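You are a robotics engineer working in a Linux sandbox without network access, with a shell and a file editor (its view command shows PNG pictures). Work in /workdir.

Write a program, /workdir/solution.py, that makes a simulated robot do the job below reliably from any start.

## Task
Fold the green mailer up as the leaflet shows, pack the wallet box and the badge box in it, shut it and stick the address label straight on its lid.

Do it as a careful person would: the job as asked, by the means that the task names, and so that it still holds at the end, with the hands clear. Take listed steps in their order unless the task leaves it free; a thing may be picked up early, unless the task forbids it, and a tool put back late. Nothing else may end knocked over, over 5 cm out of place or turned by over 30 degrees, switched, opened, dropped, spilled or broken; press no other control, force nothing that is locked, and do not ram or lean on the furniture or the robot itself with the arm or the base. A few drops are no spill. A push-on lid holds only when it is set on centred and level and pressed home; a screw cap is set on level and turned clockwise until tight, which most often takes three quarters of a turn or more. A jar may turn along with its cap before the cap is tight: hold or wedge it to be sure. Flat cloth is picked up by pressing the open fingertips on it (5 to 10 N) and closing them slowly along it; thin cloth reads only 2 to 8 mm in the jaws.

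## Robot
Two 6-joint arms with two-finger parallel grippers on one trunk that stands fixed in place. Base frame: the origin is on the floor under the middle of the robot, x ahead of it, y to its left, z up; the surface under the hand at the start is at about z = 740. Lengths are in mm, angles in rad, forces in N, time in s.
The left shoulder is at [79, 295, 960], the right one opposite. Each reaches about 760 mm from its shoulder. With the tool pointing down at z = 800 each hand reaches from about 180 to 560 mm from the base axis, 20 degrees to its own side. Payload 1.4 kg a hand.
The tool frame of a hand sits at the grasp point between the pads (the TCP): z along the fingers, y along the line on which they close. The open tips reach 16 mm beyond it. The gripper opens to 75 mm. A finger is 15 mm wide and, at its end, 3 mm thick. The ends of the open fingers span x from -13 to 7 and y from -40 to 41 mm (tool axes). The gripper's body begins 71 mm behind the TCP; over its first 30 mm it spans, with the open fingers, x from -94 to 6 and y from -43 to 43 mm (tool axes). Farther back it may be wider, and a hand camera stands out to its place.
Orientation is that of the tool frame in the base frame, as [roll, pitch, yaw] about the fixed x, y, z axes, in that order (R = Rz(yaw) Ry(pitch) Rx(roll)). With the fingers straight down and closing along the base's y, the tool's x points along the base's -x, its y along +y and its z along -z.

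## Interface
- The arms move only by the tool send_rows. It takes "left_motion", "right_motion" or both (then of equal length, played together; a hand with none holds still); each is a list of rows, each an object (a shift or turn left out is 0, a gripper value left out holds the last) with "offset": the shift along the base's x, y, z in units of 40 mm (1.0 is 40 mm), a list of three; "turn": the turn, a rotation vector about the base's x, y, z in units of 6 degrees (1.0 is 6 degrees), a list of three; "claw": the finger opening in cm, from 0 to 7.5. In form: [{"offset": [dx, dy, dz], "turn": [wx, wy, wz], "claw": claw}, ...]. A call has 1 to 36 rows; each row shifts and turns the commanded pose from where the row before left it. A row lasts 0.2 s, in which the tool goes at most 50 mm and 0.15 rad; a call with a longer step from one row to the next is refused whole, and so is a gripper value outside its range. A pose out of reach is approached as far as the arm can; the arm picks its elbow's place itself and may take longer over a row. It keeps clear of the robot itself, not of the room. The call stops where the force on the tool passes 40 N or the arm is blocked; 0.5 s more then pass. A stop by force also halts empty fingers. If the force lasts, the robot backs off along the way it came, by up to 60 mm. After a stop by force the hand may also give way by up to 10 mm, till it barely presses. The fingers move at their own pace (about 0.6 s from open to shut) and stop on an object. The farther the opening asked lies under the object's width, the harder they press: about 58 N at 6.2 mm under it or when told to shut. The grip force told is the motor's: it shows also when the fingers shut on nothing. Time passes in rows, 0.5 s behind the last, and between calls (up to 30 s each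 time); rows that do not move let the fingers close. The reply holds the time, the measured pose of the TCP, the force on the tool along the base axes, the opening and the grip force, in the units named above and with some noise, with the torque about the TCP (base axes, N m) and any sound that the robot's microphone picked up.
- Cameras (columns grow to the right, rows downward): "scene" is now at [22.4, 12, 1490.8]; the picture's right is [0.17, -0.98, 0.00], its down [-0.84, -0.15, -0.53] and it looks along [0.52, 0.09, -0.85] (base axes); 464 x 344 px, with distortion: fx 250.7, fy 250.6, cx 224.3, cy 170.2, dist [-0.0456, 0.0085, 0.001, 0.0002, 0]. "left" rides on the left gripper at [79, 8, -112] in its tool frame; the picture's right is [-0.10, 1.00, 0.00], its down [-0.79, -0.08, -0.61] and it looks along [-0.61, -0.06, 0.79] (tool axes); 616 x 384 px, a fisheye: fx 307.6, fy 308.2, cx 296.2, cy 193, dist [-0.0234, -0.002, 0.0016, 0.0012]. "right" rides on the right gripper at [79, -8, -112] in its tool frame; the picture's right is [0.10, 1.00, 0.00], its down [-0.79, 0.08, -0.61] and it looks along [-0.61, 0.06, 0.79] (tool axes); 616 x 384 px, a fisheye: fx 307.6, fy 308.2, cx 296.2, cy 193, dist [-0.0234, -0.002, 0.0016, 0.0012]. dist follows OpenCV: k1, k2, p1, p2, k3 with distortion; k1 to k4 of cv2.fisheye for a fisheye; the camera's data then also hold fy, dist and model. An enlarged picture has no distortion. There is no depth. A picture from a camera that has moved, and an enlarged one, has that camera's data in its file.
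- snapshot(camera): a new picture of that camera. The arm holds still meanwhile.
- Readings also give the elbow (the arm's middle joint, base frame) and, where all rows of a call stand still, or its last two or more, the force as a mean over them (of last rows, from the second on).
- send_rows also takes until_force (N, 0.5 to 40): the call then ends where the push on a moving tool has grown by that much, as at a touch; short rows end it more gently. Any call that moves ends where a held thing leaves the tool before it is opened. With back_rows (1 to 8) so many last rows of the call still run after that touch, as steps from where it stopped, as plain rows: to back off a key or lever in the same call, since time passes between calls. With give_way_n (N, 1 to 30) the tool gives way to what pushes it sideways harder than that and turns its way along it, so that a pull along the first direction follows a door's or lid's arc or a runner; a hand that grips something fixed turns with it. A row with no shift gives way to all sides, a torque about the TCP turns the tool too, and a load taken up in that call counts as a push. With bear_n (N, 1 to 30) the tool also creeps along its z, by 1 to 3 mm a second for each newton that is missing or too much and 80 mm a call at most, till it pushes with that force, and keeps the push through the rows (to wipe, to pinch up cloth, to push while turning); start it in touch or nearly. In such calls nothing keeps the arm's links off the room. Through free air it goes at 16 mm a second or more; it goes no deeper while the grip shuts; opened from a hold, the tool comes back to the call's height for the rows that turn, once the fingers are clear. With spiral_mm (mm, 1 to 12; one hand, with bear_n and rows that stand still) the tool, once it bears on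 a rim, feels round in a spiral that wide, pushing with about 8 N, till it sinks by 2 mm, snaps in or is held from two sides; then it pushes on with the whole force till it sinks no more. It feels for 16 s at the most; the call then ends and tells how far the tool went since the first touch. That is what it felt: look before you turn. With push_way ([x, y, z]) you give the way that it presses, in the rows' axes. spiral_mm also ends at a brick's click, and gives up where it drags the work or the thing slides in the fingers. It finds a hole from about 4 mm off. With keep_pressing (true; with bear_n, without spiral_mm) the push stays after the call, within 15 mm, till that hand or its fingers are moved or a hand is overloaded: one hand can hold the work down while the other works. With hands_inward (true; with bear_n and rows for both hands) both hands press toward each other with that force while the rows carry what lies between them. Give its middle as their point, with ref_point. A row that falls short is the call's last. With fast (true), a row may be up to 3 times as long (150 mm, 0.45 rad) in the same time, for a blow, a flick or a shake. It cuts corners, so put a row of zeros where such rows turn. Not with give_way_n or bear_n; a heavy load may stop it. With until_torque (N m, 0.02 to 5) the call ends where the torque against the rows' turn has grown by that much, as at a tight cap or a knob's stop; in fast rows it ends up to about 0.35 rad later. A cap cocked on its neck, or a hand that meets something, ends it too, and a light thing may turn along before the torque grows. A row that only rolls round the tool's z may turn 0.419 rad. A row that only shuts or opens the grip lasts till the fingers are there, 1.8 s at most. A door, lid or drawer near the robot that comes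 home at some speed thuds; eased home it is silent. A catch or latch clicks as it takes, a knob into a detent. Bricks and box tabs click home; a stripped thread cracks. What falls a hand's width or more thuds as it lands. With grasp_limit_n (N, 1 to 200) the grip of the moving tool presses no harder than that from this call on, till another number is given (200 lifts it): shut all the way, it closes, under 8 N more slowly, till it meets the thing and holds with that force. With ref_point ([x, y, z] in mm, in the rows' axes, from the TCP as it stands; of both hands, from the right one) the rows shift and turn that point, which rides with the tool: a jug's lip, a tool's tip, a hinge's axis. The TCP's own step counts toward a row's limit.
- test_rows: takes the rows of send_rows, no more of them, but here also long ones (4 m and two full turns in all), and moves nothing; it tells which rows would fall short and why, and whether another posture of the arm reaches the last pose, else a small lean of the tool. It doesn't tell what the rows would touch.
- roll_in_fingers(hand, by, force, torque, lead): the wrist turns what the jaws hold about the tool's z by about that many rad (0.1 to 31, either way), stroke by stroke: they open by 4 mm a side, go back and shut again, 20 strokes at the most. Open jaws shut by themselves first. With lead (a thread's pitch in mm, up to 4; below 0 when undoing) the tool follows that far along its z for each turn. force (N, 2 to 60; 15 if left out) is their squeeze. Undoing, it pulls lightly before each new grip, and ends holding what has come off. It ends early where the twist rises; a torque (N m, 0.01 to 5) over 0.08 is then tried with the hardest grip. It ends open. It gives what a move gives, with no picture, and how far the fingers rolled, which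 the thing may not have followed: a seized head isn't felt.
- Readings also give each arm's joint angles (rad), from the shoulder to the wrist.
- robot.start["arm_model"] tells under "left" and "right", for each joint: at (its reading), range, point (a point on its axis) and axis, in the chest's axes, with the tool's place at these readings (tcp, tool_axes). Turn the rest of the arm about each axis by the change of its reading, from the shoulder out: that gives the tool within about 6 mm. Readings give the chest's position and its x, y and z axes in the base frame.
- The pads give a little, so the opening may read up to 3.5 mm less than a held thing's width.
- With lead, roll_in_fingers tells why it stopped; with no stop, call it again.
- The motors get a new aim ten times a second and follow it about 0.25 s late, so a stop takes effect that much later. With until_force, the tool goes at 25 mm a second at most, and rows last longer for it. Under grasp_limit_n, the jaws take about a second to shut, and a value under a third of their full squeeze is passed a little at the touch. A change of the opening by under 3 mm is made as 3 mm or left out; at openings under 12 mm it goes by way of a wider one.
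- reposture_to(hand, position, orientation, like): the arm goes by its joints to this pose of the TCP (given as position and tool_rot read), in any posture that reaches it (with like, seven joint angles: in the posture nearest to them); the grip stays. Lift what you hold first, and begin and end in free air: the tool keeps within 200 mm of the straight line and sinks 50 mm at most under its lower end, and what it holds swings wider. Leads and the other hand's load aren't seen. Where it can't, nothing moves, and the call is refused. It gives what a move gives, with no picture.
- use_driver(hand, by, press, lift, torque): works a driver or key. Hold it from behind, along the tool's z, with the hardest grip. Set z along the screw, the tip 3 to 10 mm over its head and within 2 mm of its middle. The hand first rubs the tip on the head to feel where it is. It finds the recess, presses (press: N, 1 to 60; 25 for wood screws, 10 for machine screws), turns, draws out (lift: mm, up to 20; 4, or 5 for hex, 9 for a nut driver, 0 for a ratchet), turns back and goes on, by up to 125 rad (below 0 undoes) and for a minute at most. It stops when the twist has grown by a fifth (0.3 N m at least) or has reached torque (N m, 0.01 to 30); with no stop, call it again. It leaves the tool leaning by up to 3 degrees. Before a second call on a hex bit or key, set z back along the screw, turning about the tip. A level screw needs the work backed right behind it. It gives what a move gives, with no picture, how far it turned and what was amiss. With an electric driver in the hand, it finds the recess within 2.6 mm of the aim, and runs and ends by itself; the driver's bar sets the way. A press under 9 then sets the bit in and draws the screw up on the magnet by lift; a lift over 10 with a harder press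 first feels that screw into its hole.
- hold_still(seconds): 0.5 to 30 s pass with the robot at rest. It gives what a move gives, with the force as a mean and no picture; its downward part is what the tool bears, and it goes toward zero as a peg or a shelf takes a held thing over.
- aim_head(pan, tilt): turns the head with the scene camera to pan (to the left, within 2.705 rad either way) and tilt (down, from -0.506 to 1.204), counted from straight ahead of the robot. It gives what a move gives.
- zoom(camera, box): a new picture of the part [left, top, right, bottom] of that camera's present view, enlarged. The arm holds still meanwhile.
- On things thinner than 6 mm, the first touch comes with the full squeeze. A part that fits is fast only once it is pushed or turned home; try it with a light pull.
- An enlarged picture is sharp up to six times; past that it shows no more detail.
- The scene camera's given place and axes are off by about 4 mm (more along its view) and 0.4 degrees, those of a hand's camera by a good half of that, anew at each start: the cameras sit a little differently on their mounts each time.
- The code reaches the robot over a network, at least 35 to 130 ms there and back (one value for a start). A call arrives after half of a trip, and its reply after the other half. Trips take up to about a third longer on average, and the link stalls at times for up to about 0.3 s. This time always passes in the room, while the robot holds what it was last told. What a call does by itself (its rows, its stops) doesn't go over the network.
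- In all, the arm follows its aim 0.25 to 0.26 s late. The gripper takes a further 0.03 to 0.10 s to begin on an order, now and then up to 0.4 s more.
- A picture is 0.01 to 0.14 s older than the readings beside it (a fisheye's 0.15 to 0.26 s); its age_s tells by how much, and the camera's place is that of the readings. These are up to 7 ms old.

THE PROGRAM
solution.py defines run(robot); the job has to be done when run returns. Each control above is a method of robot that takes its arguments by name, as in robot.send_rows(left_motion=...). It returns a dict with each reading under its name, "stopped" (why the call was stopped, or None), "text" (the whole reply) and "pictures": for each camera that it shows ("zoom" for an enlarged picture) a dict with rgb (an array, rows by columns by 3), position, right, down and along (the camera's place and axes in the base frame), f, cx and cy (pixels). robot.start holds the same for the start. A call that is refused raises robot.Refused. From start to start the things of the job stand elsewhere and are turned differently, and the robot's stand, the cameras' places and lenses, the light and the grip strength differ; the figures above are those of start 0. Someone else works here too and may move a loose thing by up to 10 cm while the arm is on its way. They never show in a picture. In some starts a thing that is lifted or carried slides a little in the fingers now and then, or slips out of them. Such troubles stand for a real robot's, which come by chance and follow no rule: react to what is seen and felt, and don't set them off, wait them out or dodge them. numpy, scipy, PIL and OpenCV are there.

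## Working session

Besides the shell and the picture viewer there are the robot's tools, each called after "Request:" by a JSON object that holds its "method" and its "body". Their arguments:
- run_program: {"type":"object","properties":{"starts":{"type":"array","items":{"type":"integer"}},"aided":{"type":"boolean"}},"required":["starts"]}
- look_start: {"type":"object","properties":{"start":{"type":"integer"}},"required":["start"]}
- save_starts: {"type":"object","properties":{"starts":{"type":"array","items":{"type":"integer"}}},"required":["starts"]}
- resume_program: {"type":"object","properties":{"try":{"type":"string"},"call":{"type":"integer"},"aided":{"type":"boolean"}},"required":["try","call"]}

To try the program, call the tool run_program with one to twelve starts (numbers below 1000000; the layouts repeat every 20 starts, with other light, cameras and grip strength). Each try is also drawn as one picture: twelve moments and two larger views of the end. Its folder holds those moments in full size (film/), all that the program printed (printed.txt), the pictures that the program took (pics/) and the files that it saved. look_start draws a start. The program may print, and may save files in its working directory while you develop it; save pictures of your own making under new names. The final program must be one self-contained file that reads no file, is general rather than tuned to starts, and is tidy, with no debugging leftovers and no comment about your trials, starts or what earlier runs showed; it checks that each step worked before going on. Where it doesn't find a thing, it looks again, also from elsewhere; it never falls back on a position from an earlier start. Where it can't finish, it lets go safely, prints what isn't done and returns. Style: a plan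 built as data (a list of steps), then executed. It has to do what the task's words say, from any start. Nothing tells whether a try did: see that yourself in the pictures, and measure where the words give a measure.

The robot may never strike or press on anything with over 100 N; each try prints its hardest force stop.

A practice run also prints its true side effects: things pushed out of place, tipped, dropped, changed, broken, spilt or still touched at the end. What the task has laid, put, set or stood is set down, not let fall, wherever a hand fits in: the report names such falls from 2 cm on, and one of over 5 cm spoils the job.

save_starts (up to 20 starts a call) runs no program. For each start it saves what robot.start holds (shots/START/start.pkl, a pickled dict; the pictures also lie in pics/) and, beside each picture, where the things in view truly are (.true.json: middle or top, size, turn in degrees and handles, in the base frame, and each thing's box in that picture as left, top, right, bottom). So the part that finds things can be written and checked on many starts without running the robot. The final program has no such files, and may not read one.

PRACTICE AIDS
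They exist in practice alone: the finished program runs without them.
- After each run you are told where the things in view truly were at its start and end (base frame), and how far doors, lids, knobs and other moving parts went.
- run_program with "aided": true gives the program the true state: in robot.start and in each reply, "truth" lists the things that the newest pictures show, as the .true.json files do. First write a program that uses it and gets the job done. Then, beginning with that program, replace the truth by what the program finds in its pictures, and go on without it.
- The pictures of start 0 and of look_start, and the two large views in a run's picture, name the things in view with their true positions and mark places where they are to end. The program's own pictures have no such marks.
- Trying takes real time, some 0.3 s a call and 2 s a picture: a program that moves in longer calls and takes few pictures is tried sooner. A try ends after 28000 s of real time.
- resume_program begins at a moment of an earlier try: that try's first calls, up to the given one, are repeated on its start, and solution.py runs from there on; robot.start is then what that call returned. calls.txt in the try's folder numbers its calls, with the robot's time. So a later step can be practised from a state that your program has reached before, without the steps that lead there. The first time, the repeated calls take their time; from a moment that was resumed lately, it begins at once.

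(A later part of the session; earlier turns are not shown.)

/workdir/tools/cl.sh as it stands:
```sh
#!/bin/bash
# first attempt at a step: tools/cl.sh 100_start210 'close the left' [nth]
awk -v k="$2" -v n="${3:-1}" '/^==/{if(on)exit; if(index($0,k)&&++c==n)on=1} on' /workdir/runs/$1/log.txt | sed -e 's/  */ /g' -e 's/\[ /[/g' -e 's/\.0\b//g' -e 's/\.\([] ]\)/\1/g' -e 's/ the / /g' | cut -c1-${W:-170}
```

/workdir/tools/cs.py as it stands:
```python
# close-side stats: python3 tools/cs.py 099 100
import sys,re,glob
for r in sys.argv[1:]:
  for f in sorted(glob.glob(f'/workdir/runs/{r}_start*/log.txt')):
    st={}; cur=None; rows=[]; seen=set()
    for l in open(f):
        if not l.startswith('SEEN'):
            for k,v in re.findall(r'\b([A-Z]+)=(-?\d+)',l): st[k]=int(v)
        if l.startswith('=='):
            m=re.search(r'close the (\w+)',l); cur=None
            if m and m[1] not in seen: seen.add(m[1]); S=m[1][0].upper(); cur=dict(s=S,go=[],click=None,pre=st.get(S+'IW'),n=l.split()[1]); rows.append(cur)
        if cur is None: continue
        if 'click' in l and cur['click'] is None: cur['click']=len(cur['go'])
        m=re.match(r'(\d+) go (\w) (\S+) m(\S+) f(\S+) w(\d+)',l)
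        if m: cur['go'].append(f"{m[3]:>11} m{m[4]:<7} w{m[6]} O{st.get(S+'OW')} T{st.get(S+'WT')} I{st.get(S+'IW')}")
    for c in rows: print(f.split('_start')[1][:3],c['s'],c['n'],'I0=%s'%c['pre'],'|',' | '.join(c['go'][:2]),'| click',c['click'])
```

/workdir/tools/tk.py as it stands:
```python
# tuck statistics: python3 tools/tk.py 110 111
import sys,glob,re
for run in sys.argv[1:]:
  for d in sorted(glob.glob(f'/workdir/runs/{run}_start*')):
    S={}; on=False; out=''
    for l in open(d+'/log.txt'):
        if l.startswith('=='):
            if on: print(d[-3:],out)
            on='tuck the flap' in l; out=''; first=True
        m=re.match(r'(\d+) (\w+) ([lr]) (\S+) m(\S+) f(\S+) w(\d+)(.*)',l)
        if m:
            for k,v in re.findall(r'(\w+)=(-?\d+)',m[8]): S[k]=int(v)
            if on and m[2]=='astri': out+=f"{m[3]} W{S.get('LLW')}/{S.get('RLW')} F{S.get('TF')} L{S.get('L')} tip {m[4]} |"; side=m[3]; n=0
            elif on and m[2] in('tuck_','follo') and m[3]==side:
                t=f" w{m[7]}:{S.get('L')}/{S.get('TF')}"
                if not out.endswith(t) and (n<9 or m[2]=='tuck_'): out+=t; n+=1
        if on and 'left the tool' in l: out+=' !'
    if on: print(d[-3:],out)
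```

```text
truly, parts that move: green mailer right outer wall turns from 90 (shut) to 0 (open) degrees: -0 at the start, -1.4 to 90.4 on the way, 89.6 at the end; green mailer right wall top turns from 90 (shut) to 0 (open) degrees: -0 at the start, -0.7 to 98.5 on the way, 94.7 at the end; green mailer right back ear turns from 90 (shut) to 0 (open) degrees: 0 at the start, -0.6 to 150.7 on the way, 89.5 at the end; green mailer right inner wall turns from 90 (shut) to 0 (open) degrees: -0 at the start, -0.1 to 109.5 on the way, 84.6 at the end; green mailer right front ear turns from 90 (shut) to 0 (open) degrees: -0 at the start, -10.8 to 144.9 on the way, 89.4 at the end; green mailer back wall turns from 90 (shut) to 0 (open) degrees: 0 at the start, 0 to 92.7 on the way, 91.2 at the end; green mailer right lid wing turns from 90 (shut) to 0 (open) degrees: 0 at the start, -1.2 to 154 on the way, 91.9 at the end; green mailer front wall turns from 90 (shut) to 0 (open) degrees: -0 at the start, -0 to 139.1 on the way, 89.3 at the end
DONE

start 710: the program ran to its end; ended at 2069 s after 578 calls; force stops 0; side effects: none; picture: runs/113_start710/film.png
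truly, at the start (base frame, mm): green mailer middle [395.0, 98.0, 741.0], turned -80.0 degrees; wallet box middle [462.0, 361.0, 749.0], turned -114.0 degrees; green mailer inside top [399.0, 99.0, 743.0], turned -80.0 degrees; badge box middle [577.0, 192.0, 751.0], turned 124.0 degrees; address label middle [536.0, -343.0, 815.0], turned -79.0 degrees; green mailer left inner wall middle [364.0, 274.0, 741.0], turned to -0.0 degrees (shut 90.0, open 0.0); green mailer left wall top middle [370.0, 242.0, 741.0], turned to -0.0 degrees (shut 90.0, open 0.0); green mailer left outer wall middle [375.0, 210.0, 741.0], turned to 0.0 degrees (shut 90.0, open 0.0); green mailer left front ear middle [299.0, 186.0, 741.0], turned to -0.0 degrees (shut 90.0, open 0.0); green mailer left back ear middle [455.0, 213.0, 741.0], turned to 0.0 degrees (shut 90.0, open 0.0); green mailer right front ear middle [334.0, -16.0, 742.0], turned to -0.0 degrees (shut 90.0, open 0.0); green mailer left lid wing middle [537.0, 218.0, 741.0], turned to 0.0 degrees (shut 90.0, open 0.0); green mailer front wall middle [315.0, 84.0, 742.0], turned to -0.0 degrees (shut 90.0, open 0.0); green mailer back wall middle [475.0, 112.0, 741.0], turned to -0.0 degrees (shut 90.0, open 0.0); green mailer right wall top middle [420.0, -45.0, 742.0], turned to -0.0 degrees (shut 90.0, open 0.0); green mailer right outer wall middle [414.0, -13.0, 742.0], turned to -0.0 degrees (shut 90.0, open 0.0)
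truly, at the end (base frame, mm): address label middle [381.0, 55.0, 801.0], turned -111.0 degrees; green mailer left wall top middle [411.0, 154.0, 800.0], turned to 93.8 degrees (shut 90.0, open 0.0); green mailer left outer wall middle [412.0, 157.0, 771.0], turned to 89.5 degrees (shut 90.0, open 0.0); label feeder middle [575.0, -335.0, 777.0], turned -79.0 degrees; green mailer left inner wall middle [410.0, 150.0, 771.0], turned to 85.5 degrees (shut 90.0, open 0.0); green mailer left lid wing middle [409.0, 144.0, 777.0], turned to 94.5 degrees (shut 90.0, open 0.0); green mailer front wall middle [340.0, 90.0, 771.0], turned to 89.3 degrees (shut 90.0, open 0.0); green mailer tuck flap middle [343.0, 89.0, 770.0], turned to 88.1 degrees (shut 90.0, open 0.0); green mailer lid middle [391.0, 76.0, 798.0], turned to 91.5 degrees (shut 90.0, open 0.0); hanger bar middle [475.0, -746.0, 746.0], turned 180.0 degrees
truly, parts that move: green mailer left inner wall turns from 90 (shut) to 0 (open) degrees: -0 at the start, -0.3 to 100.4 on the way, 85.5 at the end; green mailer left wall top turns from 90 (shut) to 0 (open) degrees: -0 at the start, -0.4 to 98.3 on the way, 93.8 at the end; green mailer left outer wall turns from 90 (shut) to 0 (open) degrees: 0 at the start, -0.7 to 92.6 on the way, 89.5 at the end; green mailer left front ear turns from 90 (shut) to 0 (open) degrees: -0 at the start, -25.5 to 127.3 on the way, 89.4 at the end; green mailer left back ear turns from 90 (shut) to 0 (open) degrees: 0 at the start, -6.1 to 131.5 on the way, 89.5 at the end; green mailer right front ear turns from 90 (shut) to 0 (open) degrees: -0 at the start, -15.6 to 146.2 on the way, 89.4 at the end; green mailer left lid wing turns from 90 (shut) to 0 (open) degrees: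 0 at the start, -19.5 to 158 on the way, 94.5 at the end; green mailer front wall turns from 90 (shut) to 0 (open) degrees: -0 at the start, -0 to 132.9 on the way, 89.3 at the end
DONE

start 711: the program ran to its end; ended at 2098 s after 615 calls; force stops 0; side effects: none; picture: runs/113_start711/film.png
truly, at the start (base frame, mm): green mailer middle [314.0, 54.0, 741.0], turned -83.0 degrees; wallet box middle [419.0, 272.0, 749.0], turned 104.0 degrees; green mailer inside top [318.0, 55.0, 743.0], turned -83.0 degrees; badge box middle [516.0, 305.0, 748.0], turned -37.0 degrees; address label middle [551.0, -385.0, 815.0], turned -122.0 degrees; green mailer left inner wall middle [292.0, 231.0, 741.0], turned to -0.0 degrees (shut 90.0, open 0.0); green mailer left wall top middle [296.0, 199.0, 741.0], turned to -0.0 degrees (shut 90.0, open 0.0); green mailer left outer wall middle [300.0, 166.0, 741.0], turned to -0.0 degrees (shut 90.0, open 0.0); green mailer left back ear middle [381.0, 166.0, 741.0], turned to 0.0 degrees (shut 90.0, open 0.0); green mailer left front ear middle [223.0, 146.0, 741.0], turned to -0.0 degrees (shut 90.0, open 0.0); green mailer right front ear middle [248.0, -57.0, 741.0], turned to -0.0 degrees (shut 90.0, open 0.0); green mailer left lid wing middle [462.0, 167.0, 741.0], turned to 0.0 degrees (shut 90.0, open 0.0); green mailer right outer wall middle [328.0, -58.0, 741.0], turned to -0.0 degrees (shut 90.0, open 0.0); green mailer right wall top middle [332.0, -91.0, 741.0], turned to -0.0 degrees (shut 90.0, open 0.0); green mailer right inner wall middle [336.0, -122.0, 741.0], turned to -0.0 degrees (shut 90.0, open 0.0); green mailer back wall middle [395.0, 64.0, 741.0], turned to -0.0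 degrees (shut 90.0, open 0.0)
truly, at the end (base frame, mm): address label middle [380.0, 55.0, 800.0], turned -108.0 degrees; green mailer left wall top middle [408.0, 151.0, 800.0], turned to 93.5 degrees (shut 90.0, open 0.0); label feeder middle [585.0, -406.0, 777.0], turned -122.0 degrees; green mailer left outer wall middle [409.0, 154.0, 771.0], turned to 89.5 degrees (shut 90.0, open 0.0); green mailer left inner wall middle [407.0, 147.0, 771.0], turned to 85.8 degrees (shut 90.0, open 0.0); green mailer left lid wing middle [407.0, 141.0, 777.0], turned to 94.8 degrees (shut 90.0, open 0.0); green mailer front wall middle [337.0, 87.0, 771.0], turned to 89.3 degrees (shut 90.0, open 0.0); green mailer tuck flap middle [340.0, 86.0, 770.0], turned to 88.1 degrees (shut 90.0, open 0.0); green mailer lid middle [388.0, 73.0, 798.0], turned to 91.5 degrees (shut 90.0, open 0.0)
truly, parts that move: green mailer left inner wall turns from 90 (shut) to 0 (open) degrees: -0 at the start, -1 to 98.9 on the way, 85.8 at the end; green mailer left wall top turns from 90 (shut) to 0 (open) degrees: -0 at the start, -0.6 to 97.5 on the way, 93.5 at the end; green mailer left outer wall turns from 90 (shut) to 0 (open) degrees: -0 at the start, -0.2 to 90.4 on the way, 89.5 at the end; green mailer left back ear turns from 90 (shut) to 0 (open) degrees: 0 at the start, -5.9 to 132.2 on the way, 89.5 at the end; green mailer left front ear turns from 90 (shut) to 0 (open) degrees: -0 at the start, -12.4 to 132.2 on the way, 89.4 at the end; green mailer right front ear turns from 90 (shut) to 0 (open) degrees: -0 at the start, -30.1 to 137.5 on the way, 89.4 at the end; green mailer left lid wing turns from 90 (shut) to 0 (open) degrees: 0 at the start, -19.7 to 158.8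 on the way, 94.8 at the end; green mailer right outer wall turns from 90 (shut) to 0 (open) degrees: -0 at the start, -1.8 to 90.4 on the way, 89.6 at the end
DONE

start 712: the program ran to its end; ended at 2093 s after 582 calls; force stops 0; side effects: none; picture: runs/113_start712/film.png
truly, at the start (base frame, mm): green mailer middle [448.0, 3.0, 741.0], turned -117.0 degrees; wallet box middle [444.0, 290.0, 749.0], turned -51.0 degrees; green mailer inside top [451.0, 1.0, 743.0], turned -117.0 degrees; badge box middle [615.0, 301.0, 748.0], turned -106.0 degrees; address label middle [628.0, -310.0, 815.0], turned -73.0 degrees; green mailer right front ear middle [331.0, -53.0, 741.0], turned to -0.0 degrees (shut 90.0, open 0.0); green mailer right wall top middle [383.0, -128.0, 741.0], turned to -0.0 degrees (shut 90.0, open 0.0); green mailer right inner wall middle [368.0, -156.0, 741.0], turned to -0.0 degrees (shut 90.0, open 0.0); green mailer right outer wall middle [397.0, -98.0, 741.0], turned to -0.0 degrees (shut 90.0, open 0.0); green mailer left front ear middle [422.0, 130.0, 741.0], turned to -0.0 degrees (shut 90.0, open 0.0); green mailer right back ear middle [473.0, -124.0, 741.0], turned to 0.0 degrees (shut 90.0, open 0.0); green mailer front wall middle [376.0, 39.0, 741.0], turned to 0.0 degrees (shut 90.0, open 0.0); green mailer left outer wall middle [498.0, 104.0, 741.0], turned to -0.0 degrees (shut 90.0, open 0.0); green mailer left wall top middle [513.0, 133.0, 741.0], turned to -0.0 degrees (shut 90.0, open 0.0); green mailer left inner wall middle [527.0, 162.0, 741.0], turned to -0.0 degrees (shut 90.0, open 0.0); green mailer back wall middle [521.0, -33.0, 741.0], turned to -0.0 degrees (shut 90.0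, open 0.0)
truly, at the end (base frame, mm): address label middle [384.0, 56.0, 800.0], turned -88.0 degrees; green mailer left wall top middle [378.0, 155.0, 800.0], turned to 93.5 degrees (shut 90.0, open 0.0); green mailer left outer wall middle [378.0, 158.0, 771.0], turned to 89.5 degrees (shut 90.0, open 0.0); green mailer left inner wall middle [379.0, 151.0, 771.0], turned to 85.8 degrees (shut 90.0, open 0.0); green mailer left lid wing middle [380.0, 146.0, 777.0], turned to 91.9 degrees (shut 90.0, open 0.0); green mailer lid middle [387.0, 75.0, 798.0], turned to 91.5 degrees (shut 90.0, open 0.0); green mailer front wall middle [335.0, 70.0, 771.0], turned to 89.3 degrees (shut 90.0, open 0.0); green mailer tuck flap middle [338.0, 70.0, 770.0], turned to 88.1 degrees (shut 90.0, open 0.0)
truly, parts that move: green mailer right front ear turns from 90 (shut) to 0 (open) degrees: -0 at the start, -17.1 to 147.5 on the way, 89.5 at the end; green mailer right wall top turns from 90 (shut) to 0 (open) degrees: -0 at the start, -0.8 to 98.4 on the way, 93.6 at the end; green mailer right inner wall turns from 90 (shut) to 0 (open) degrees: -0 at the start, -0 to 109 on the way, 85.7 at the end; green mailer right outer wall turns from 90 (shut) to 0 (open) degrees: -0 at the start, -1.5 to 90.4 on the way, 89.5 at the end; green mailer left front ear turns from 90 (shut) to 0 (open) degrees: -0 at the start, -25.7 to 126.7 on the way, 89.4 at the end; green mailer right back ear turns from 90 (shut) to 0 (open) degrees: 0 at the start, -5.6 to 147.5 on the way, 89.5 at the end; green mailer front wall turns from 90 (shut) to 0 (open) degrees: 0 at the start, 0 to 134.2 on the way, 89.3 at the end; green mailer left outer wall turns from 90 (shut) to 0 (open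) degrees: -0 at the start, -2.3 to 90.4 on the way, 89.5 at the end
DONE

start 715: the program ran to its end; ended at 2343 s after 669 calls; force stops 2, the hardest at 40 N; side effects: none; picture: runs/113_start715/film.png
truly, at the start (base frame, mm): green mailer middle [342.0, -30.0, 741.0], turned -109.0 degrees; wallet box middle [243.0, 250.0, 749.0], turned -151.0 degrees; green mailer inside top [346.0, -32.0, 743.0], turned -109.0 degrees; badge box middle [469.0, 300.0, 748.0], turned 67.0 degrees; address label middle [389.0, -404.0, 815.0], turned -69.0 degrees; green mailer right back ear middle [385.0, -153.0, 741.0], turned to 0.0 degrees (shut 90.0, open 0.0); green mailer right wall top middle [296.0, -169.0, 741.0], turned to -0.0 degrees (shut 90.0, open 0.0); green mailer right outer wall middle [306.0, -137.0, 741.0], turned to -0.0 degrees (shut 90.0, open 0.0); green mailer right inner wall middle [285.0, -199.0, 741.0], turned to -0.0 degrees (shut 90.0, open 0.0); green mailer right lid wing middle [465.0, -170.0, 741.0], turned to 0.0 degrees (shut 90.0, open 0.0); green mailer right front ear middle [234.0, -102.0, 741.0], turned to -0.0 degrees (shut 90.0, open 0.0); green mailer back wall middle [419.0, -56.0, 741.0], turned to -0.0 degrees (shut 90.0, open 0.0); green mailer left front ear middle [300.0, 92.0, 741.0], turned to -0.0 degrees (shut 90.0, open 0.0); green mailer left wall top middle [389.0, 108.0, 741.0], turned to -0.0 degrees (shut 90.0, open 0.0); green mailer left inner wall middle [399.0, 138.0, 741.0], turned to -0.0 degrees (shut 90.0, open 0.0); green mailer left outer wall middle [378.0, 77.0, 741.0], turned to -0.0 degrees (shut 90.0, open 0.0)
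truly, at the end (base frame, mm): green mailer middle [464.0, 120.0, 741.0], turned -84.0 degrees; badge box middle [475.0, 116.0, 769.0], turned -83.0 degrees; address label middle [389.0, -404.0, 815.0], turned -69.0 degrees; label feeder middle [427.0, -390.0, 777.0], turned -69.0 degrees; green mailer left wall top middle [456.0, 200.0, 800.0], turned to 94.1 degrees (shut 90.0, open 0.0); green mailer left lid wing middle [454.0, 190.0, 813.0], turned to 94.7 degrees (shut 90.0, open 0.0); green mailer left outer wall middle [455.0, 203.0, 771.0], turned to 89.6 degrees (shut 90.0, open 0.0); green mailer left inner wall middle [456.0, 196.0, 771.0], turned to 85.2 degrees (shut 90.0, open 0.0); green mailer tuck flap middle [411.0, 115.0, 848.0], turned to 61.6 degrees (shut 90.0, open 0.0); green mailer lid middle [474.0, 121.0, 830.0], turned to 53.2 degrees (shut 90.0, open 0.0); green mailer front wall middle [413.0, 115.0, 771.0], turned to 90.6 degrees (shut 90.0, open 0.0); hanger bar middle [375.0, -796.0, 746.0], turned 180.0 degrees
truly, parts that move: green mailer right back ear turns from 90 (shut) to 0 (open) degrees: 0 at the start, -4.8 to 146.7 on the way, 89.5 at the end; green mailer right wall top turns from 90 (shut) to 0 (open) degrees: -0 at the start, -0.5 to 98.5 on the way, 94.2 at the end; green mailer right outer wall turns from 90 (shut) to 0 (open) degrees: -0 at the start, -3.8 to 90 on the way, 89.6 at the end; green mailer right inner wall turns from 90 (shut) to 0 (open) degrees: -0 at the start, -0.7 to 100.4 on the way, 85.1 at the end; green mailer right lid wing turns from 90 (shut) to 0 (open) degrees: 0 at the start, -1.3 to 164 on the way, 97.8 at the end; green mailer right front ear turns from 90 (shut) to 0 (open) degrees: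 -0 at the start, -29.7 to 146.7 on the way, 89.5 at the end; green mailer back wall turns from 90 (shut) to 0 (open) degrees: -0 at the start, -0 to 92.8 on the way, 90.8 at the end; green mailer left front ear turns from 90 (shut) to 0 (open) degrees: -0 at the start, -10.8 to 128.8 on the way, 89.4 at the end
Trying to slide the badge box aside: the badge box isn't where it was.
Trying to fold the right back ear in: a move was stopped in row 12 (right hand): the force on the tool passed its limit at 40 N (the readings are from
Trying to close the left side: a move was stopped in row 1 (left hand): the force on the tool passed its limit at 40 N (the readings are from after th
STOPPED 4 tries to tuck the flap in have failed

start 719: the program ran to its end; ended at 2761 s after 797 calls; force stops 4, the hardest at 50 N; side effects: none; picture: runs/113_start719/film.png
truly, at the start (base frame, mm): green mailer middle [259.0, 60.0, 741.0], turned -118.0 degrees; wallet box middle [283.0, 255.0, 751.0], turned -180.0 degrees; green mailer inside top [263.0, 59.0, 743.0], turned -118.0 degrees; badge box middle [442.0, 365.0, 748.0], turned 154.0 degrees; address label middle [399.0, -271.0, 815.0], turned -119.0 degrees; green mailer right back ear middle [282.0, -67.0, 741.0], turned to 0.0 degrees (shut 90.0, open 0.0); green mailer right outer wall middle [207.0, -40.0, 741.0], turned to 0.0 degrees (shut 90.0, open 0.0); green mailer back wall middle [331.0, 23.0, 741.0], turned to -0.0 degrees (shut 90.0, open 0.0); green mailer right wall top middle [191.0, -69.0, 741.0], turned to 0.0 degrees (shut 90.0, open 0.0); green mailer left inner wall middle [342.0, 218.0, 741.0], turned to 0.0 degrees (shut 90.0, open 0.0); green mailer right lid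 wing middle [358.0, -97.0, 741.0], turned to 0.0 degrees (shut 90.0, open 0.0); green mailer right inner wall middle [177.0, -97.0, 741.0], turned to 0.0 degrees (shut 90.0, open 0.0); green mailer left wall top middle [327.0, 189.0, 741.0], turned to -0.0 degrees (shut 90.0, open 0.0); green mailer lid middle [401.0, -14.0, 741.0], turned to -0.0 degrees (shut 90.0, open 0.0); green mailer right front ear middle [141.0, 7.0, 742.0], turned to -0.0 degrees (shut 90.0, open 0.0); green mailer left outer wall middle [312.0, 160.0, 741.0], turned to -0.0 degrees (shut 90.0, open 0.0)
truly, at the end (base frame, mm): green mailer middle [419.0, -44.0, 741.0], turned -92.0 degrees; wallet box middle [430.0, -44.0, 752.0], turned 88.0 degrees; green mailer inside top [423.0, -44.0, 743.0], turned -92.0 degrees; badge box middle [431.0, -48.0, 769.0], turned 88.0 degrees; address label middle [399.0, -271.0, 815.0], turned -119.0 degrees; label feeder middle [434.0, -291.0, 777.0], turned -119.0 degrees; green mailer right wall top middle [417.0, -124.0, 800.0], turned to 94.0 degrees (shut 90.0, open 0.0); green mailer right lid wing middle [415.0, -112.0, 813.0], turned to 100.1 degrees (shut 90.0, open 0.0); green mailer right front ear middle [388.0, -123.0, 769.0], turned to 89.5 degrees (shut 90.0, open 0.0); green mailer right outer wall middle [417.0, -127.0, 771.0], turned to 89.6 degrees (shut 90.0, open 0.0); green mailer right inner wall middle [417.0, -120.0, 771.0], turned to 85.3 degrees (shut 90.0, open 0.0); hanger bar middle [375.0, -796.0, 746.0], turned 180.0 degrees; green mailer tuck flap middle [365.0, -42.0, 850.0], turned to 56.7 degrees (shut 90.0, open 0.0)
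truly, parts that move: green mailer right back ear turns from 90 (shut) to 0 (open) degrees: 0 at the start, 0 to 142.1 on the way, 89.5 at the end; green mailer right outer wall turns from 90 (shut) to 0 (open) degrees: 0 at the start, -5.2 to 90.6 on the way, 89.6 at the end; green mailer back wall turns from 90 (shut) to 0 (open) degrees: -0 at the start, -0 to 92.8 on the way, 90.8 at the end; green mailer right wall top turns from 90 (shut) to 0 (open) degrees: 0 at the start, -1.4 to 98.1 on the way, 94 at the end; green mailer left inner wall turns from 90 (shut) to 0 (open) degrees: 0 at the start, -0.9 to 108.7 on the way, 86.1 at the end; green mailer right lid wing turns from 90 (shut) to 0 (open) degrees: 0 at the start, -0.8 to 167.5 on the way, 100.1 at the end; green mailer right inner wall turns from 90 (shut) to 0 (open) degrees: 0 at the start, 0 to 103.3 on the way, 85.3 at the end; green mailer left wall top turns from 90 (shut) to 0 (open) degrees: -0 at the start, -0 to 98.3 on the way, 93.2 at the end
Trying to slide the badge box aside: the badge box isn't where it was.
Trying to close the right side: a move was stopped in row 18 (right hand): the force on the tool passed its limit at 40 N (the readings are from after
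Trying to fold the flap: a move was stopped in row 1 (right hand): the arm was blocked; the commanded pose is now the measured one.
Trying to fold the flap: the fingertip has slid off the flap.
STOPPED 4 tries to tuck the flap in have failed
```

```bash
cd /workdir; python3 tools/tk.py 113 | cut -c1-220; grep -hE '  IN address' runs/113_*/log.txt | awk 'NR%2==0' | cut -c1-80
```

```text
700 l W94/94 F76 L45 tip -3,-22,115 | w26:63/108 w26:63/109 w26:61/116 w26:61/119 w26:54/130 w26:55/129 w26:62/128 w26:68/127 w75:91/88
701 l W95/94 F75 L47 tip -3,-20,116 | w26:63/109 w26:63/111 w26:62/116 w26:61/119 w26:55/125 w26:55/124 w26:56/123 w26:56/122 w26:62/120 w75:91/88
702 l W94/99 F75 L45 tip -2,-23,114 | w27:60/100 w27:60/102 w27:60/109 w28:59/115 w28:65/116 w28:70/116 w27:72/116 w74:91/88
704 r W94/93 F78 L43 tip 4,-15,121 | w26:69/102 w26:64/107 w26:57/111 w26:51/121 w26:53/117 w26:59/108 w26:66/104 w26:71/102 w75:91/88
705 r W95/94 F73 L45 tip 3,-21,117 | w28:72/86 w28:68/90 w28:65/93 w28:65/94 w28:64/94 w28:65/90 w28:67/86 w27:73/82 w75:86/50
705 l W95/94 F73 L48 tip -22,-22,115 | w28:68/92 w28:66/91 w28:63/92 w28:61/91 w28:62/79 w28:66/73 w28:72/73 w28:71/73 w28:70/74 w75:86/50
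705 r W94/94 F73 L53 tip 23,-24,110 | w28:73/86 w28:70/87 w28:67/90 w28:62/91 w28:64/81 w28:64/76 w28:70/73 w28:75/73 w28:74/73 w75:86/49
705 l W94/94 F59 L53 tip 0,-25,115 | w28:68/91 w28:67/92 w28:63/93 w28:63/94 w28:65/93 w28:65/92 w28:66/89 w28:75/84 w28:74/85 w75:85/52
709 r W95/92 F78 L43 tip 2,-14,122 | w26:64/124 w25:63/124 w26:56/126 w25:52/132 w26:52/131 w26:54/129 w26:55/128 w26:64/124 w26:72/122 w75:91/88
710 r W94/94 F78 L40 tip 5,-15,120 | w26:60/116 w26:53/122 w26:43/135 w26:43/134 w26:49/131 w26:55/128 w26:69/123 w26:69/124 w26:65/135 w75:91/88
711 r W94/92 F77 L45 tip 4,-21,115 | w28:60/114 w26:60/121 w26:59/121 w26:55/123 w26:46/132 w26:49/126 w26:53/122 w26:56/120 w26:69/113 w75:91/88
712 r W92/95 F79 L47 tip 22,-21,115 | w26:64/121 w26:61/120 w26:59/121 w26:51/122 w26:54/118 w26:59/110 w26:62/105 w26:75/101 w26:71/103 w75:91/88
715 r W94/98 F76 L48 tip 25,-22,111 | w26:70/89 w26:66/92 w26:60/97 w26:61/102 w26:60/96 w26:61/94 w26:64/87 w26:70/82 w26:69/84 w75:85/51
715 l W94/98 F62 L53 tip -5,-25,109 | w26:67/92 w26:65/94 w26:64/94 w26:65/93 w26:65/92 w26:65/91 w26:70/86 w26:73/86 w75:85/53
715 r W94/97 F61 L53 tip 25,-25,115 | w28:70/88 w28:66/89 w28:62/90 w28:60/91 w28:60/83 w28:62/81 w28:64/77 w28:69/76 w28:70/81 w75:85/51
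715 l W94/97 F61 L53 tip -24,-25,113 | w28:66/93 w28:65/93 w28:62/95 w28:60/96 w27:61/87 w27:63/77 w27:64/76 w27:74/76 w27:71/76 w75:85/52
719 l W97/100 F70 L48 tip -5,-22,115 | w28:67/90 w28:67/91 w28:64/93 w28:64/94 w28:66/92 w28:70/88 w28:74/85 w28:75/85 w75:86/51
719 l W96/100 F70 L50 tip -23,-23,114 | w28:69/86 w28:68/87 w28:64/86 w28:63/85 w28:68/87 w28:69/87 w28:74/85 w28:76/82 w75:86/50
719 l W96/100 F71 L52 tip -3,-25,110 | w28:70/88 w28:68/89 w28:66/91 w28:64/92 w28:65/83 w28:65/78 w28:74/75 w28:73/75 w28:72/75 w75:86/49
719 r W96/100 F70 L52 tip 25,-26,110 | w27:70/85 w27:69/86 w27:65/85 w27:60/70 w27:72/70 w27:71/70 w27:69/70 w27:67/70 w27:69/71 w75:86/48
  IN address label [21.9 -5.  60. ] -2.0 3 [797.0, 802.0]
  IN address label [20.2 -0.5 61. ] -5.0 3 [798.0, 804.0]
  IN address label [19.1 -7.1 60. ] 2.0 3 [797.0, 802.0]
  IN address label [19.6  0.4 60. ] -3.0 3 [798.0, 802.0]
  IN address label [19.9 -7.  60. ] -5.0 3 [799.0, 802.0]
  IN address label [22.3 -3.5 61. ] -7.0 3 [799.0, 802.0]
  IN address label [19.9 -2.4 60. ] -3.0 3 [798.0, 802.0]
  IN address label [18.7 -4.6 60. ] -4.0 3 [798.0, 803.0]
```

```bash
cd /workdir; sed -i "s/m\[2\] in('tuck_','follo')/m[2] in('tuck_','follo','squee')/" tools/tk.py; python3 tools/tk.py 113 | cut -c1-150; tools/cl.sh 113_start705 'tuck the flap' 1 | cut -c1-150; tools/cl.sh 113_start700 'tuck the flap' 1 | cut -c1-150
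```

```text
700 l W94/94 F76 L45 tip -3,-22,115 | w53:47/76 w45:52/79 w42:53/83 w33:56/94 w26:57/109 w26:63/108 w26:63/109 w26:61/116 w26:61/119 w75:91/88
701 l W95/94 F75 L47 tip -3,-20,116 | w53:49/75 w47:52/76 w39:54/84 w33:55/92 w26:56/110 w26:63/109 w26:63/111 w26:62/116 w26:61/119 w75:91/88
702 l W94/99 F75 L45 tip -2,-23,114 | w53:48/75 w47:51/75 w41:52/81 w33:54/93 w27:54/106 w27:60/100 w27:60/102 w27:60/109 w28:59/115 w74:91/88
704 r W94/93 F78 L43 tip 4,-15,121 | w53:45/78 w47:53/80 w42:56/84 w33:60/96 w26:60/103 w26:60/104 w26:69/102 w26:64/107 w26:57/111 w75:91/88
705 r W95/94 F73 L45 tip 3,-21,117 | w53:49/73 w48:56/74 w39:60/80 w33:62/87 w28:66/92 w28:72/86 w28:68/90 w28:65/93 w28:65/94 w75:86/50
705 l W95/94 F73 L48 tip -22,-22,115 | w53:51/73 w48:54/73 w40:57/77 w34:59/84 w28:61/91 w28:61/92 w28:68/92 w28:66/91 w28:63/92 w75:86/50
705 r W94/94 F73 L53 tip 23,-24,110 | w53:56/73 w48:60/75 w39:63/80 w34:64/86 w28:67/88 w28:66/88 w28:73/86 w28:70/87 w28:67/90 w75:86/49
705 l W94/94 F59 L53 tip 0,-25,115 | w53:53/59 w47:56/66 w42:58/74 w33:60/82 w28:63/89 w28:62/89 w28:68/91 w28:67/92 w28:63/93 w75:85/52
709 r W95/92 F78 L43 tip 2,-14,122 | w53:47/78 w47:52/83 w41:55/91 w33:57/104 w26:58/125 w26:64/124 w25:63/124 w26:56/126 w25:52/132 w75:91/88
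710 r W94/94 F78 L40 tip 5,-15,120 | w53:41/78 w44:46/82 w41:49/88 w33:51/99 w26:53/117 w26:53/116 w26:60/116 w26:53/122 w26:43/135 w75:91/88
711 r W94/92 F77 L45 tip 4,-21,115 | w53:47/77 w44:51/80 w39:54/86 w33:56/96 w25:57/115 w28:55/110 w28:60/114 w26:60/121 w26:59/121 w75:91/88
712 r W92/95 F79 L47 tip 22,-21,115 | w53:48/78 w48:52/82 w39:55/93 w34:57/101 w26:57/121 w26:64/121 w26:61/120 w26:59/121 w26:51/122 w75:91/88
715 r W94/98 F76 L48 tip 25,-22,111 | w53:52/76 w47:56/77 w41:59/81 w34:62/90 w26:64/94 w26:70/89 w26:66/92 w26:60/97 w26:61/102 w75:85/51
715 l W94/98 F62 L53 tip -5,-25,109 | w54:54/63 w48:56/68 w40:58/76 w34:60/84 w27:62/96 w26:67/92 w26:65/94 w26:64/94 w26:65/93 w75:85/53
715 r W94/97 F61 L53 tip 25,-25,115 | w53:57/61 w48:58/65 w39:60/74 w33:62/80 w28:65/87 w28:70/88 w28:66/89 w28:62/90 w28:60/91 w75:85/51
715 l W94/97 F61 L53 tip -24,-25,113 | w53:53/62 w47:55/67 w41:56/77 w33:58/89 w28:59/95 w28:60/95 w28:66/93 w28:65/93 w28:62/95 w75:85/52
719 l W97/100 F70 L48 tip -5,-22,115 | w54:51/70 w48:56/71 w39:59/77 w34:61/83 w28:63/90 w28:64/90 w28:67/90 w28:67/91 w28:64/93 w75:86/51
719 l W96/100 F70 L50 tip -23,-23,114 | w53:53/70 w48:56/71 w39:59/77 w33:60/81 w28:63/85 w28:69/86 w28:68/87 w28:64/86 w28:63/85 w75:86/50
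719 l W96/100 F71 L52 tip -3,-25,110 | w53:54/70 w48:58/70 w39:60/75 w33:62/82 w28:64/86 w28:70/88 w28:68/89 w28:66/91 w28:64/92 w75:86/49
719 r W96/100 F70 L52 tip 25,-26,110 | w53:54/70 w47:58/70 w41:60/74 w33:62/82 w27:65/87 w27:64/87 w27:70/85 w27:69/86 w27:65/85 w75:86/48
== 537 tuck flap in t1918 cpu268
 need lower lid 0.9
539 bear l -84,-1,60 m1,1,1 f1,1,-15 w50 LOW=90
541 settl r 0,-15,171 m3,-3,-2 f0,0,0 w53 LBE=90 LFE=90
542 settl r 4,-20,167 m-1,2,2 f0,0,0 w53 
543 astri r 3,-21,117 m0,-1,-3 f0,0,-1 w53 L=45 RWT=94
544 squee r 3,-24,110 m0,0,1 f0,0,0 w53 L=49
545 squee r 4,-27,102 m-1,5,9 f1,1,1 w48 L=56 TF=74
546 squee r 5,-28,99 m-2,10,11 f1,1,0 w39 L=60 TF=80
547 squee r 6,-28,97 m-3,15,14 f1,2,0 w33 L=62 TF=87
548 squee r 6,-28,95 m-3,19,16 f1,3,0 w28 L=66 LFE=89 TF=92
549 squee r 7,-29,94 m-4,21,17 f1,3,-1 w28 LFE=90 M=[403,101,741]-84
550 follo r 6,-33,85 m-3,20,18 f1,3,0 w28 FW=90 L=72 TF=86
551 follo r 5,-21,95 m-2,8,9 f0,4,1 w28 L=68 LBE=89 LFE=89 M=[410,101,741]-81 TF=90
552 follo r 6,-16,99 m-3,3,4 f-1,4,1 w28 L=65 M=[413,101,741]-79 TF=93
553 follo r 6,-16,100 m-2,2,4 f-1,3,1 w28 M=[413,101,742]-79 TF=94
554 follo r 4,-11,103 m0,-7,-7 f-2,4,-1 w28 L=64 M=[419,101,742]-76
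555 follo r 3,-13,102 m0,-5,-6 f-1,3,-1 w28 M=[419,101,741]-76
556 follo r 4,-14,102 m0,-4,-5 f0,1,-1 w28 LBE=90
557 follo r 4,-16,100 m0,-2,-4 f0,1,-1 w28 L=65 LFE=90 TF=90
558 follo r 4,-22,91 m-1,2,-1 f-1,2,-2 w28 L=67 TF=86
559 follo r 4,-24,83 m0,1,0 f-1,2,-2 w27 L=73 LBE=89 LFE=89 M=[421,101,741]-76 TF=82
560 tuck_ r 8,-51,62 m-5,-2,6 f0,-2,-11 w75 FW=91 L=86 RFE=89 TF=50
562 clear r 42,-53,87 m1,0,5 f3,-1,3 w75 L=73 LBE=90 LFE=90 TF=59
564 clear l -94,2,101 m-1,0,1 f-1,0,2 w50 BW=90 FW=90 L=53 LBE=89 LFE=89 LOW=89
SEEN L=80(53) F=95(59) [418 103] -75 [421, 101, 741] -76 fit 28,29
LID L=55 F=57 [418 103] -75 [421, 101, 741] -76 fit 22,22
== 555 tuck flap in t2042 cpu338
 need lower lid 0.9
557 bear r 85,1,60 m-1,-1,1 f-1,0,-16 w50 ROW=90
559 astri l -3,-22,115 m0,1,-1 f1,0,-1 w53 LWT=94
560 squee l -2,-25,111 m-1,1,-1 f1,0,-1 w53 L=47
561 squee l -3,-25,107 m-1,4,3 f-1,1,0 w45 L=52 TF=79
562 squee l -4,-24,106 m0,8,4 f0,1,-1 w42 L=53 TF=83
563 squee l -3,-24,104 m0,11,6 f-1,2,0 w33 L=56 TF=94
564 squee l -3,-22,105 m0,13,6 f-1,3,-1 w26 L=57 TF=109
565 squee l -4,-22,104 m1,14,7 f-2,2,0 w26 
566 follo l -3,-26,97 m0,13,7 f-1,2,-1 w26 L=63 TF=108
567 follo l -4,-25,97 m0,12,6 f-1,4,-1 w26 TF=109
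568 follo l -5,-20,101 m1,7,3 f0,5,-1 w26 L=61 TF=116
569 follo l -4,-19,101 m1,6,2 f1,5,-1 w26 TF=119
570 follo l 1,-12,105 m-4,-6,-8 f1,5,-2 w26 L=54 M=[361,27,741]-76 TF=130
571 follo l 1,-12,104 m-5,-6,-7 f1,4,-3 w26 
572 follo l 1,-12,103 m-4,-5,-6 f-1,3,-3 w26 
573 follo l 1,-14,101 m-4,-3,-5 f-1,2,-3 w26 L=55 TF=129
574 follo l 0,-21,91 m-3,1,-1 f-3,2,-2 w26 L=62 TF=128
575 follo l 0,-24,83 m-3,2,0 f-4,2,-1 w26 L=68 TF=127
576 tuck_ l -12,-55,57 m9,3,11 f0,-1,-10 w75 L=91 LFE=89 M=[361,27,741]-77 TF=88
578 clear l -44,-57,86 m-1,0,1 f-2,0,3 w75 LLW=94
580 clear r 95,0,101 m0,2,2 f1,0,1 w50 BW=91 ROW=89 TF=88
SEEN L=80? F=95? [368 31] -76 [361, 27, 741] -77 fit 17,17
LID L=90 [368 31] -76 [361, 27, 741] -77 fit 13,13
```

```bash
cd /workdir; grep -E '^==|PRINT|^SEEN' runs/113_start703/log.txt | tail -32 | cut -c1-190; tools/cl.sh 113_start703 'close the left side' 1 | cut -c1-150 | head -40
```

```text
SEEN FW=83? RFE=-3 [425.  14.] -97 [430.0, 17.0, 742.0] -97.0 fit 2,2
== 243 fold the left front ear in t0 cpu130
SEEN FW=79? LFE=75 [425.  14.] -97 [430.0, 16.0, 741.0] -97.0 fit 2,2
== 253 fold the left back ear in t0 cpu138
PRINT Trying to fold the left back ear in: a move was stopped in row 15 (left hand): the force on the tool passed its limit at 40 N (the readings are from after the stop); the commanded pose
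SEEN F=-3? [386.  24.] -89 [392.0, 26.0, 742.0] -89.0 fit 2
== 265 fold the left back ear in t0 cpu145
SEEN  [367.  28.] -83 [373.0, 30.0, 742.0] -83.0 fit 2
SEEN BW=62? LBE=79 [367.  28.] -83 [373.0, 30.0, 741.0] -83.0 fit 2,2
== 289 fold the right front ear in t0 cpu160
SEEN FW=76? RFE=77 [367.  28.] -83 [373.0, 30.0, 741.0] -83.0 fit 2,2
== 299 fold the right back ear in t0 cpu168
SEEN RBE=78? [367.  28.] -83 [373.0, 30.0, 741.0] -83.0 fit 2,2
== 309 crease the left inner wall t0 cpu176
SEEN LIW=12(9) [366.  28.] -84 [372.0, 30.0, 742.0] -84.0 fit 2,2
== 328 tip the back wall upright t0 cpu183
SEEN BW=74? [367.  29.] -84 [373.0, 31.0, 741.0] -83.0 fit 2,2
== 334 tip the front wall upright t0 cpu189
SEEN FW=83? [367.  29.] -84 [373.0, 31.0, 741.0] -83.0 fit 3,3
== 340 close the left side t0 cpu197
SEEN  [402.  16.] -87 [408.0, 18.0, 742.0] -87.0 fit 3
SEEN  [410.  10.] -89 [416.0, 12.0, 742.0] -89.0 fit 2
SEEN BW=76? L=9? F=12? LFE=86(82) LOW=52 LWT=45 LIW=74(67) LW=-13(-3) RFE=61 RBE=68? RW=-11? [417.  14.] -89 [423.0, 17.0, 741.0] -89.0 fit 4,4
== 400 close the left side t0 cpu252
SEEN L=15? LWT=42 LIW=69(66) LW=-17(-3) RW=-15? [439.  67.] -84 [444.0, 69.0, 742.0] -84.0 fit 4
SEEN LWT=39 LIW=64 LW=-17(-3) RFE=72? [445.  83.] -85 [451.0, 85.0, 742.0] -85.0 fit 4
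SEEN BW=77? LBE=85(78) LWT=63(45) LIW=48(67) LW=-18(-3) RFE=63? RBE=75? [451.  85.] -86 [457.0, 88.0, 741.0] -86.0 fit 4,4
== 458 close the left side t0 cpu576
SEEN LBE=78 LWT=49(21) LIW=48(74) LW=-18(-3) RFE=57? RBE=63? [471.  62.] -89 [476.0, 64.0, 741.0] -89.0 fit 3,3
== 490 close the left side t0 cpu685
SEEN FW=78? LBE=84? LWT=52(25) LIW=50(76) RBE=75? [478.  57.] -92 [484.0, 59.0, 741.0] -92.0 fit 3,3
PRINT STOPPED 4 tries to close the left side have failed
== 340 close left side t0 cpu197
 DRAG to [410 10] -90
 need slide mailer 1.24
 need slide mailer 1.49
342 bear l -116,-28,3 m1,3,0 f1,0,-8 w0 FW=84 LIW=8 LLW=-3 M=[373,31,742]-83 RFE=76
344 bear r 115,-28,1 m0,3,2 f0,0,-7 w0 
345 pull l -97,19,2 m4,10,1 f1,3,-8 w0 M=[405,18,741]-86
345 pull r 140,3,0 m-4,-1,3 f1,2,-5 w0 
346 follo l -97,19,2 m4,10,1 f2,3,-8 w0 
346 follo r 140,4,0 m-4,-1,3 f1,2,-5 w0 
347 follo l -85,51,3 m-8,-23,0 f1,1,-4 w0 LBE=78 LLW=-3 M=[408,18,741]-87
347 follo r 139,5,1 m-4,-2,2 f1,2,-5 w0 
348 follo l -84,50,3 m-9,-21,0 f0,-1,-4 w0 LBE=77
348 follo r 139,4,1 m-4,-2,2 f0,2,-5 w0 
349 follo l -83,49,3 m-10,-20,0 f-1,-2,-4 w0 
349 follo r 139,4,0 m-4,-2,3 f0,1,-4 w0 
SEEN [402 16] -87 [408, 18, 742] -87 fit 3
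 DRAG to [410 10] -90
 need slide mailer 1.02
 need slide mailer 1.13
356 bear l -116,-26,3 m1,1,0 f0,0,-8 w0 BW=69 FW=84 M=[408,18,742]-87
358 bear r 115,-29,0 m0,4,3 f0,1,-7 w0 
359 pull l -113,-17,2 m3,6,1 f1,3,-7 w0 M=[412,14,742]-88
359 pull r 121,-27,0 m-2,4,3 f3,2,-7 w0 
360 follo l -113,-16,2 m3,6,1 f1,3,-7 w0 M=[412,14,741]-88
360 follo r 121,-27,0 m-2,4,3 f3,2,-7 w0 
361 follo l -112,-14,2 m2,4,1 f2,4,-7 w0 M=[413,14,742]-88
361 follo r 122,-26,0 m-2,3,3 f2,2,-7 w0 
362 follo l -111,-10,2 m1,-1,1 f2,4,-7 w0 M=[415,13,742]-89
362 follo r 123,-26,0 m-3,2,3 f2,2,-6 w0 
363 follo l -110,-9,2 m0,-1,1 f2,3,-7 w0 M=[416,12,742]-89
363 follo r 123,-25,0 m-3,2,3 f2,2,-6 w0 
SEEN [410 10] -89 [416, 12, 742] -89 fit 2
 need close left side 0.64
370 bear r 30,11,-1 m-5,9,8 f-1,1,-17 w0 BW=69 M=[416,12,741]-89 RLW=-0
373 go l -69,3,54 m1,-3,2 f0,-1,1 w56 BW=66 FW=72 LBE=104 LFE=108 LIW=24 LLW=-3 LOW=94 LWT=58
 need stand walls up 1.01
377 bear_ r 75,1,46 m-7,3,7 f-3,2,-14 w20 LBE=89 LFE=93 LIW=23 LOW=90 LWT=63 M=[416,11,741]-88 RBE=81 RLW=-0
378 go l -73,-1,33 m0,1,0 f3,2,-19 w41 LFE=94 LIW=52 LOW=89 LWT=75 M=[417,11,741]-88 RBE=82
 ! 380 ['stopped in row 6 (left hand): held thing left tool; commanded pose is now measured one']
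```

```bash
cd /workdir; python3 tools/cs.py 113 | cut -c1-200; for k in 700 701 702 704 709 710 711 712; do grep -hE '  AIM' runs/113_start$k/log.txt | sed -E 's/ M \[.*//' | tail -n +2 | cut -c6-110; grep -hE '  IN address' runs/113_start$k/log.txt | head -1 | cut -c1-60; done
```

```text
700 L 342 I0=14 |    -72,0,51 m4,0,5   w55 O91 T53 I33 |   -75,-2,29 m2,2,4   w40 O89 T88 I39 | click 3
700 R 408 I0=18 |   68,-15,46 m0,5,10  w56 O86 T63 I38 |   75,-14,30 m-2,4,3  w41 O88 T98 I29 | click 2
701 L 293 I0=10 |   -72,-2,53 m4,2,3   w56 O95 T60 I22 |   -75,-6,31 m2,6,2   w40 O89 T95 I36 | click 3
701 R 372 I0=12 |   71,-16,45 m-3,6,11 w56 O84 T74 I27 |   76,-11,30 m-3,1,3  w39 O90 T98 I26 | click 3
702 L 361 I0=10 |  -75,-12,52 m8,2,4   w56 O91 T57 I25 |  -78,-15,25 m5,5,7   w41 O89 T97 I29 | click 3
702 R 405 I0=16 |   69,-13,53 m-2,3,3  w56 O87 T59 I32 |   76,-15,31 m-3,5,1  w40 O89 T98 I28 | click 2
703 L 340 I0=8 |    -69,3,54 m1,-3,2  w56 O94 T58 I24 |   -73,-1,33 m0,1,0   w41 O89 T75 I52 | click None
704 L 457 I0=7 |    -72,0,53 m4,0,3   w56 O94 T57 I20 |   -75,-5,25 m2,5,7   w41 O89 T98 I28 | click 3
704 R 502 I0=16 |   66,-15,48 m1,5,8   w56 O88 T61 I33 |   74,-17,26 m-1,7,6  w42 O88 T98 I29 | click 3
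705 L 349 I0=15 |   -70,-9,55 m2,-1,1  w56 O92 T52 I32 |  -73,-14,31 m0,4,2   w42 O90 T87 I40 | click 2
705 R 391 I0=13 |   68,-15,46 m-1,5,10 w56 O87 T70 I29 |   74,-16,30 m-1,6,3  w40 O90 T99 I26 | click 2
709 L 390 I0=12 |  -67,-16,52 m0,6,4   w56 O88 T62 I28 |  -78,-16,25 m5,6,8   w41 O89 T97 I31 | click 2
709 R 450 I0=10 |   69,-13,48 m-1,3,8  w56 O87 T71 I27 |   75,-13,31 m-2,3,2  w40 O88 T98 I29 | click 2
710 L 283 I0=13 |   -68,-9,52 m1,-1,4  w56 O92 T56 I29 |  -75,-14,28 m2,4,4   w41 O89 T98 I29 | click 2
710 R 334 I0=14 |    69,-1,52 m-1,1,4  w56 O90 T57 I29 |    76,-3,28 m-4,3,4  w41 O88 T98 I29 | click 2
711 L 327 I0=16 |  -68,-12,51 m1,2,5   w56 O88 T59 I36 |  -75,-14,27 m2,4,6   w43 O90 T96 I30 | click 2
711 R 369 I0=15 |    70,-3,50 m-3,3,6  w56 O88 T61 I30 |    76,-2,28 m-4,2,4  w41 O88 T98 I29 | click 3
712 L 288 I0=15 |  -68,-12,50 m1,2,6   w56 O88 T60 I35 |  -74,-14,30 m1,4,3   w41 O89 T93 I35 | click 3
712 R 336 I0=12 |   70,-14,50 m-2,4,6  w56 O88 T65 I30 |   76,-15,32 m-3,5,1  w41 O89 T98 I28 | click 2
715 L 299 I0=9 |   -71,-9,54 m4,-1,2  w56 O92 T58 I24 |   -76,-9,39 m3,-1,-6 w42 O90 T69 I22 | click None
715 R 403 I0=14 |   71,-10,51 m-4,0,5  w56 O87 T65 I28 |   74,-14,29 m-1,4,4  w40 O88 T98 I29 | click 2
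719 L 350 I0=12 |  -72,-10,55 m4,0,1   w55 O94 T53 I26 |  -77,-13,30 m4,3,3   w40 O89 T98 I27 | click 3
719 R 417 I0=18 |    104,4,57 m-37,-14,-1 w58 O90 T9 I20 |    97,-8,19 m0,0,0   w38 O55 T9 I20 | click None
 610 left fit 0.02 share 0.86 seen [11.6  0.3 61. ] 5.4 true [10.7 -2.5 73. ] 6.0 24 0
 612 left fit 0.023 share 0.86 seen [20.9  1.3 61. ] 0.3 true [19.2 -1.4 74. ] 1.0 23 0
  IN address label [21.4 -4.9 60. ] -2.0 3 [797.0, 802.0]
 579 left fit 0.034 share 0.86 seen [ 4.8 -1.  61. ] 7.6 true [ 3.8 -1.7 73. ] 8.0 23 0
 584 left fit 0.031 share 0.85 seen [21.   2.4 61. ] 0.0 true [20.4  0.5 73. ] 0.0 23 0
  IN address label [20.2 -0.5 61. ] -4.0 3 [798.0, 804.0]
 621 left fit 0.035 share 0.86 seen [12.4 11.3 61. ] 5.7 true [11.7  7.9 69. ] 7.0 5 0
 626 left fit 0.027 share 0.82 seen [19.5 -2.7 61. ] 0.0 true [20.2 -6.  67. ] 1.0 6 0
  IN address label [20.  -7.6 61. ] 2.0 3 [798.0, 803.0]
 698 left fit 0.046 share 0.88 seen [12.1  5.7 61. ] 15.0 true [12.6  5.1 70. ] 15.0 15 0
 703 left fit 0.045 share 0.9 seen [19.2  3.3 61. ] 0.0 true [18.9  1.5 72. ] 0.0 15 0
  IN address label [19.9  1.2 60. ] -3.0 3 [798.0, 802.0]
 657 left fit 0.037 share 0.84 seen [ 6.7 -2.6 61. ] 12.7 true [ 6.1 -4.6 72. ] 12.0 20 0
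 662 left fit 0.035 share 0.84 seen [17.8 -2.5 61. ] 1.0 true [16.5 -4.1 73. ] 1.0 21 0
  IN address label [19.9 -7.  60. ] -5.0 3 [799.0, 802.0]
 520 left fit 0.025 share 0.74 seen [12.2  0.4 61. ] 8.3 true [12.2 -2.2 73. ] 7.0 16 0
 525 left fit 0.025 share 0.72 seen [20.9  1.6 61. ] 0.3 true [20.2 -1.6 72. ] -1.0 16 0
  IN address label [22.3 -3.5 61. ] -7.0 3 [799.0, 802.0]
 559 left fit 0.035 share 0.9 seen [14.4  8.2 61. ] 5.1 true [13.8  6.6 71. ] 5.0 19 0
 564 left fit 0.035 share 0.91 seen [20.5  2.5 61. ] 0.0 true [20.1 -0.1 72. ] 0.0 19 0
  IN address label [19.9 -2.4 60. ] -3.0 3 [798.0, 802.0]
 524 left fit 0.037 share 0.8 seen [14.9 10.2 61. ] 3.2 true [14.8  8.7 71. ] 4.0 13 0
 529 left fit 0.035 share 0.78 seen [17.7 -0.8 61. ] 1.0 true [16.8 -3.5 70. ] 1.0 13 0
  IN address label [18.7 -4.6 60. ] -4.0 3 [798.0, 803.0]
```

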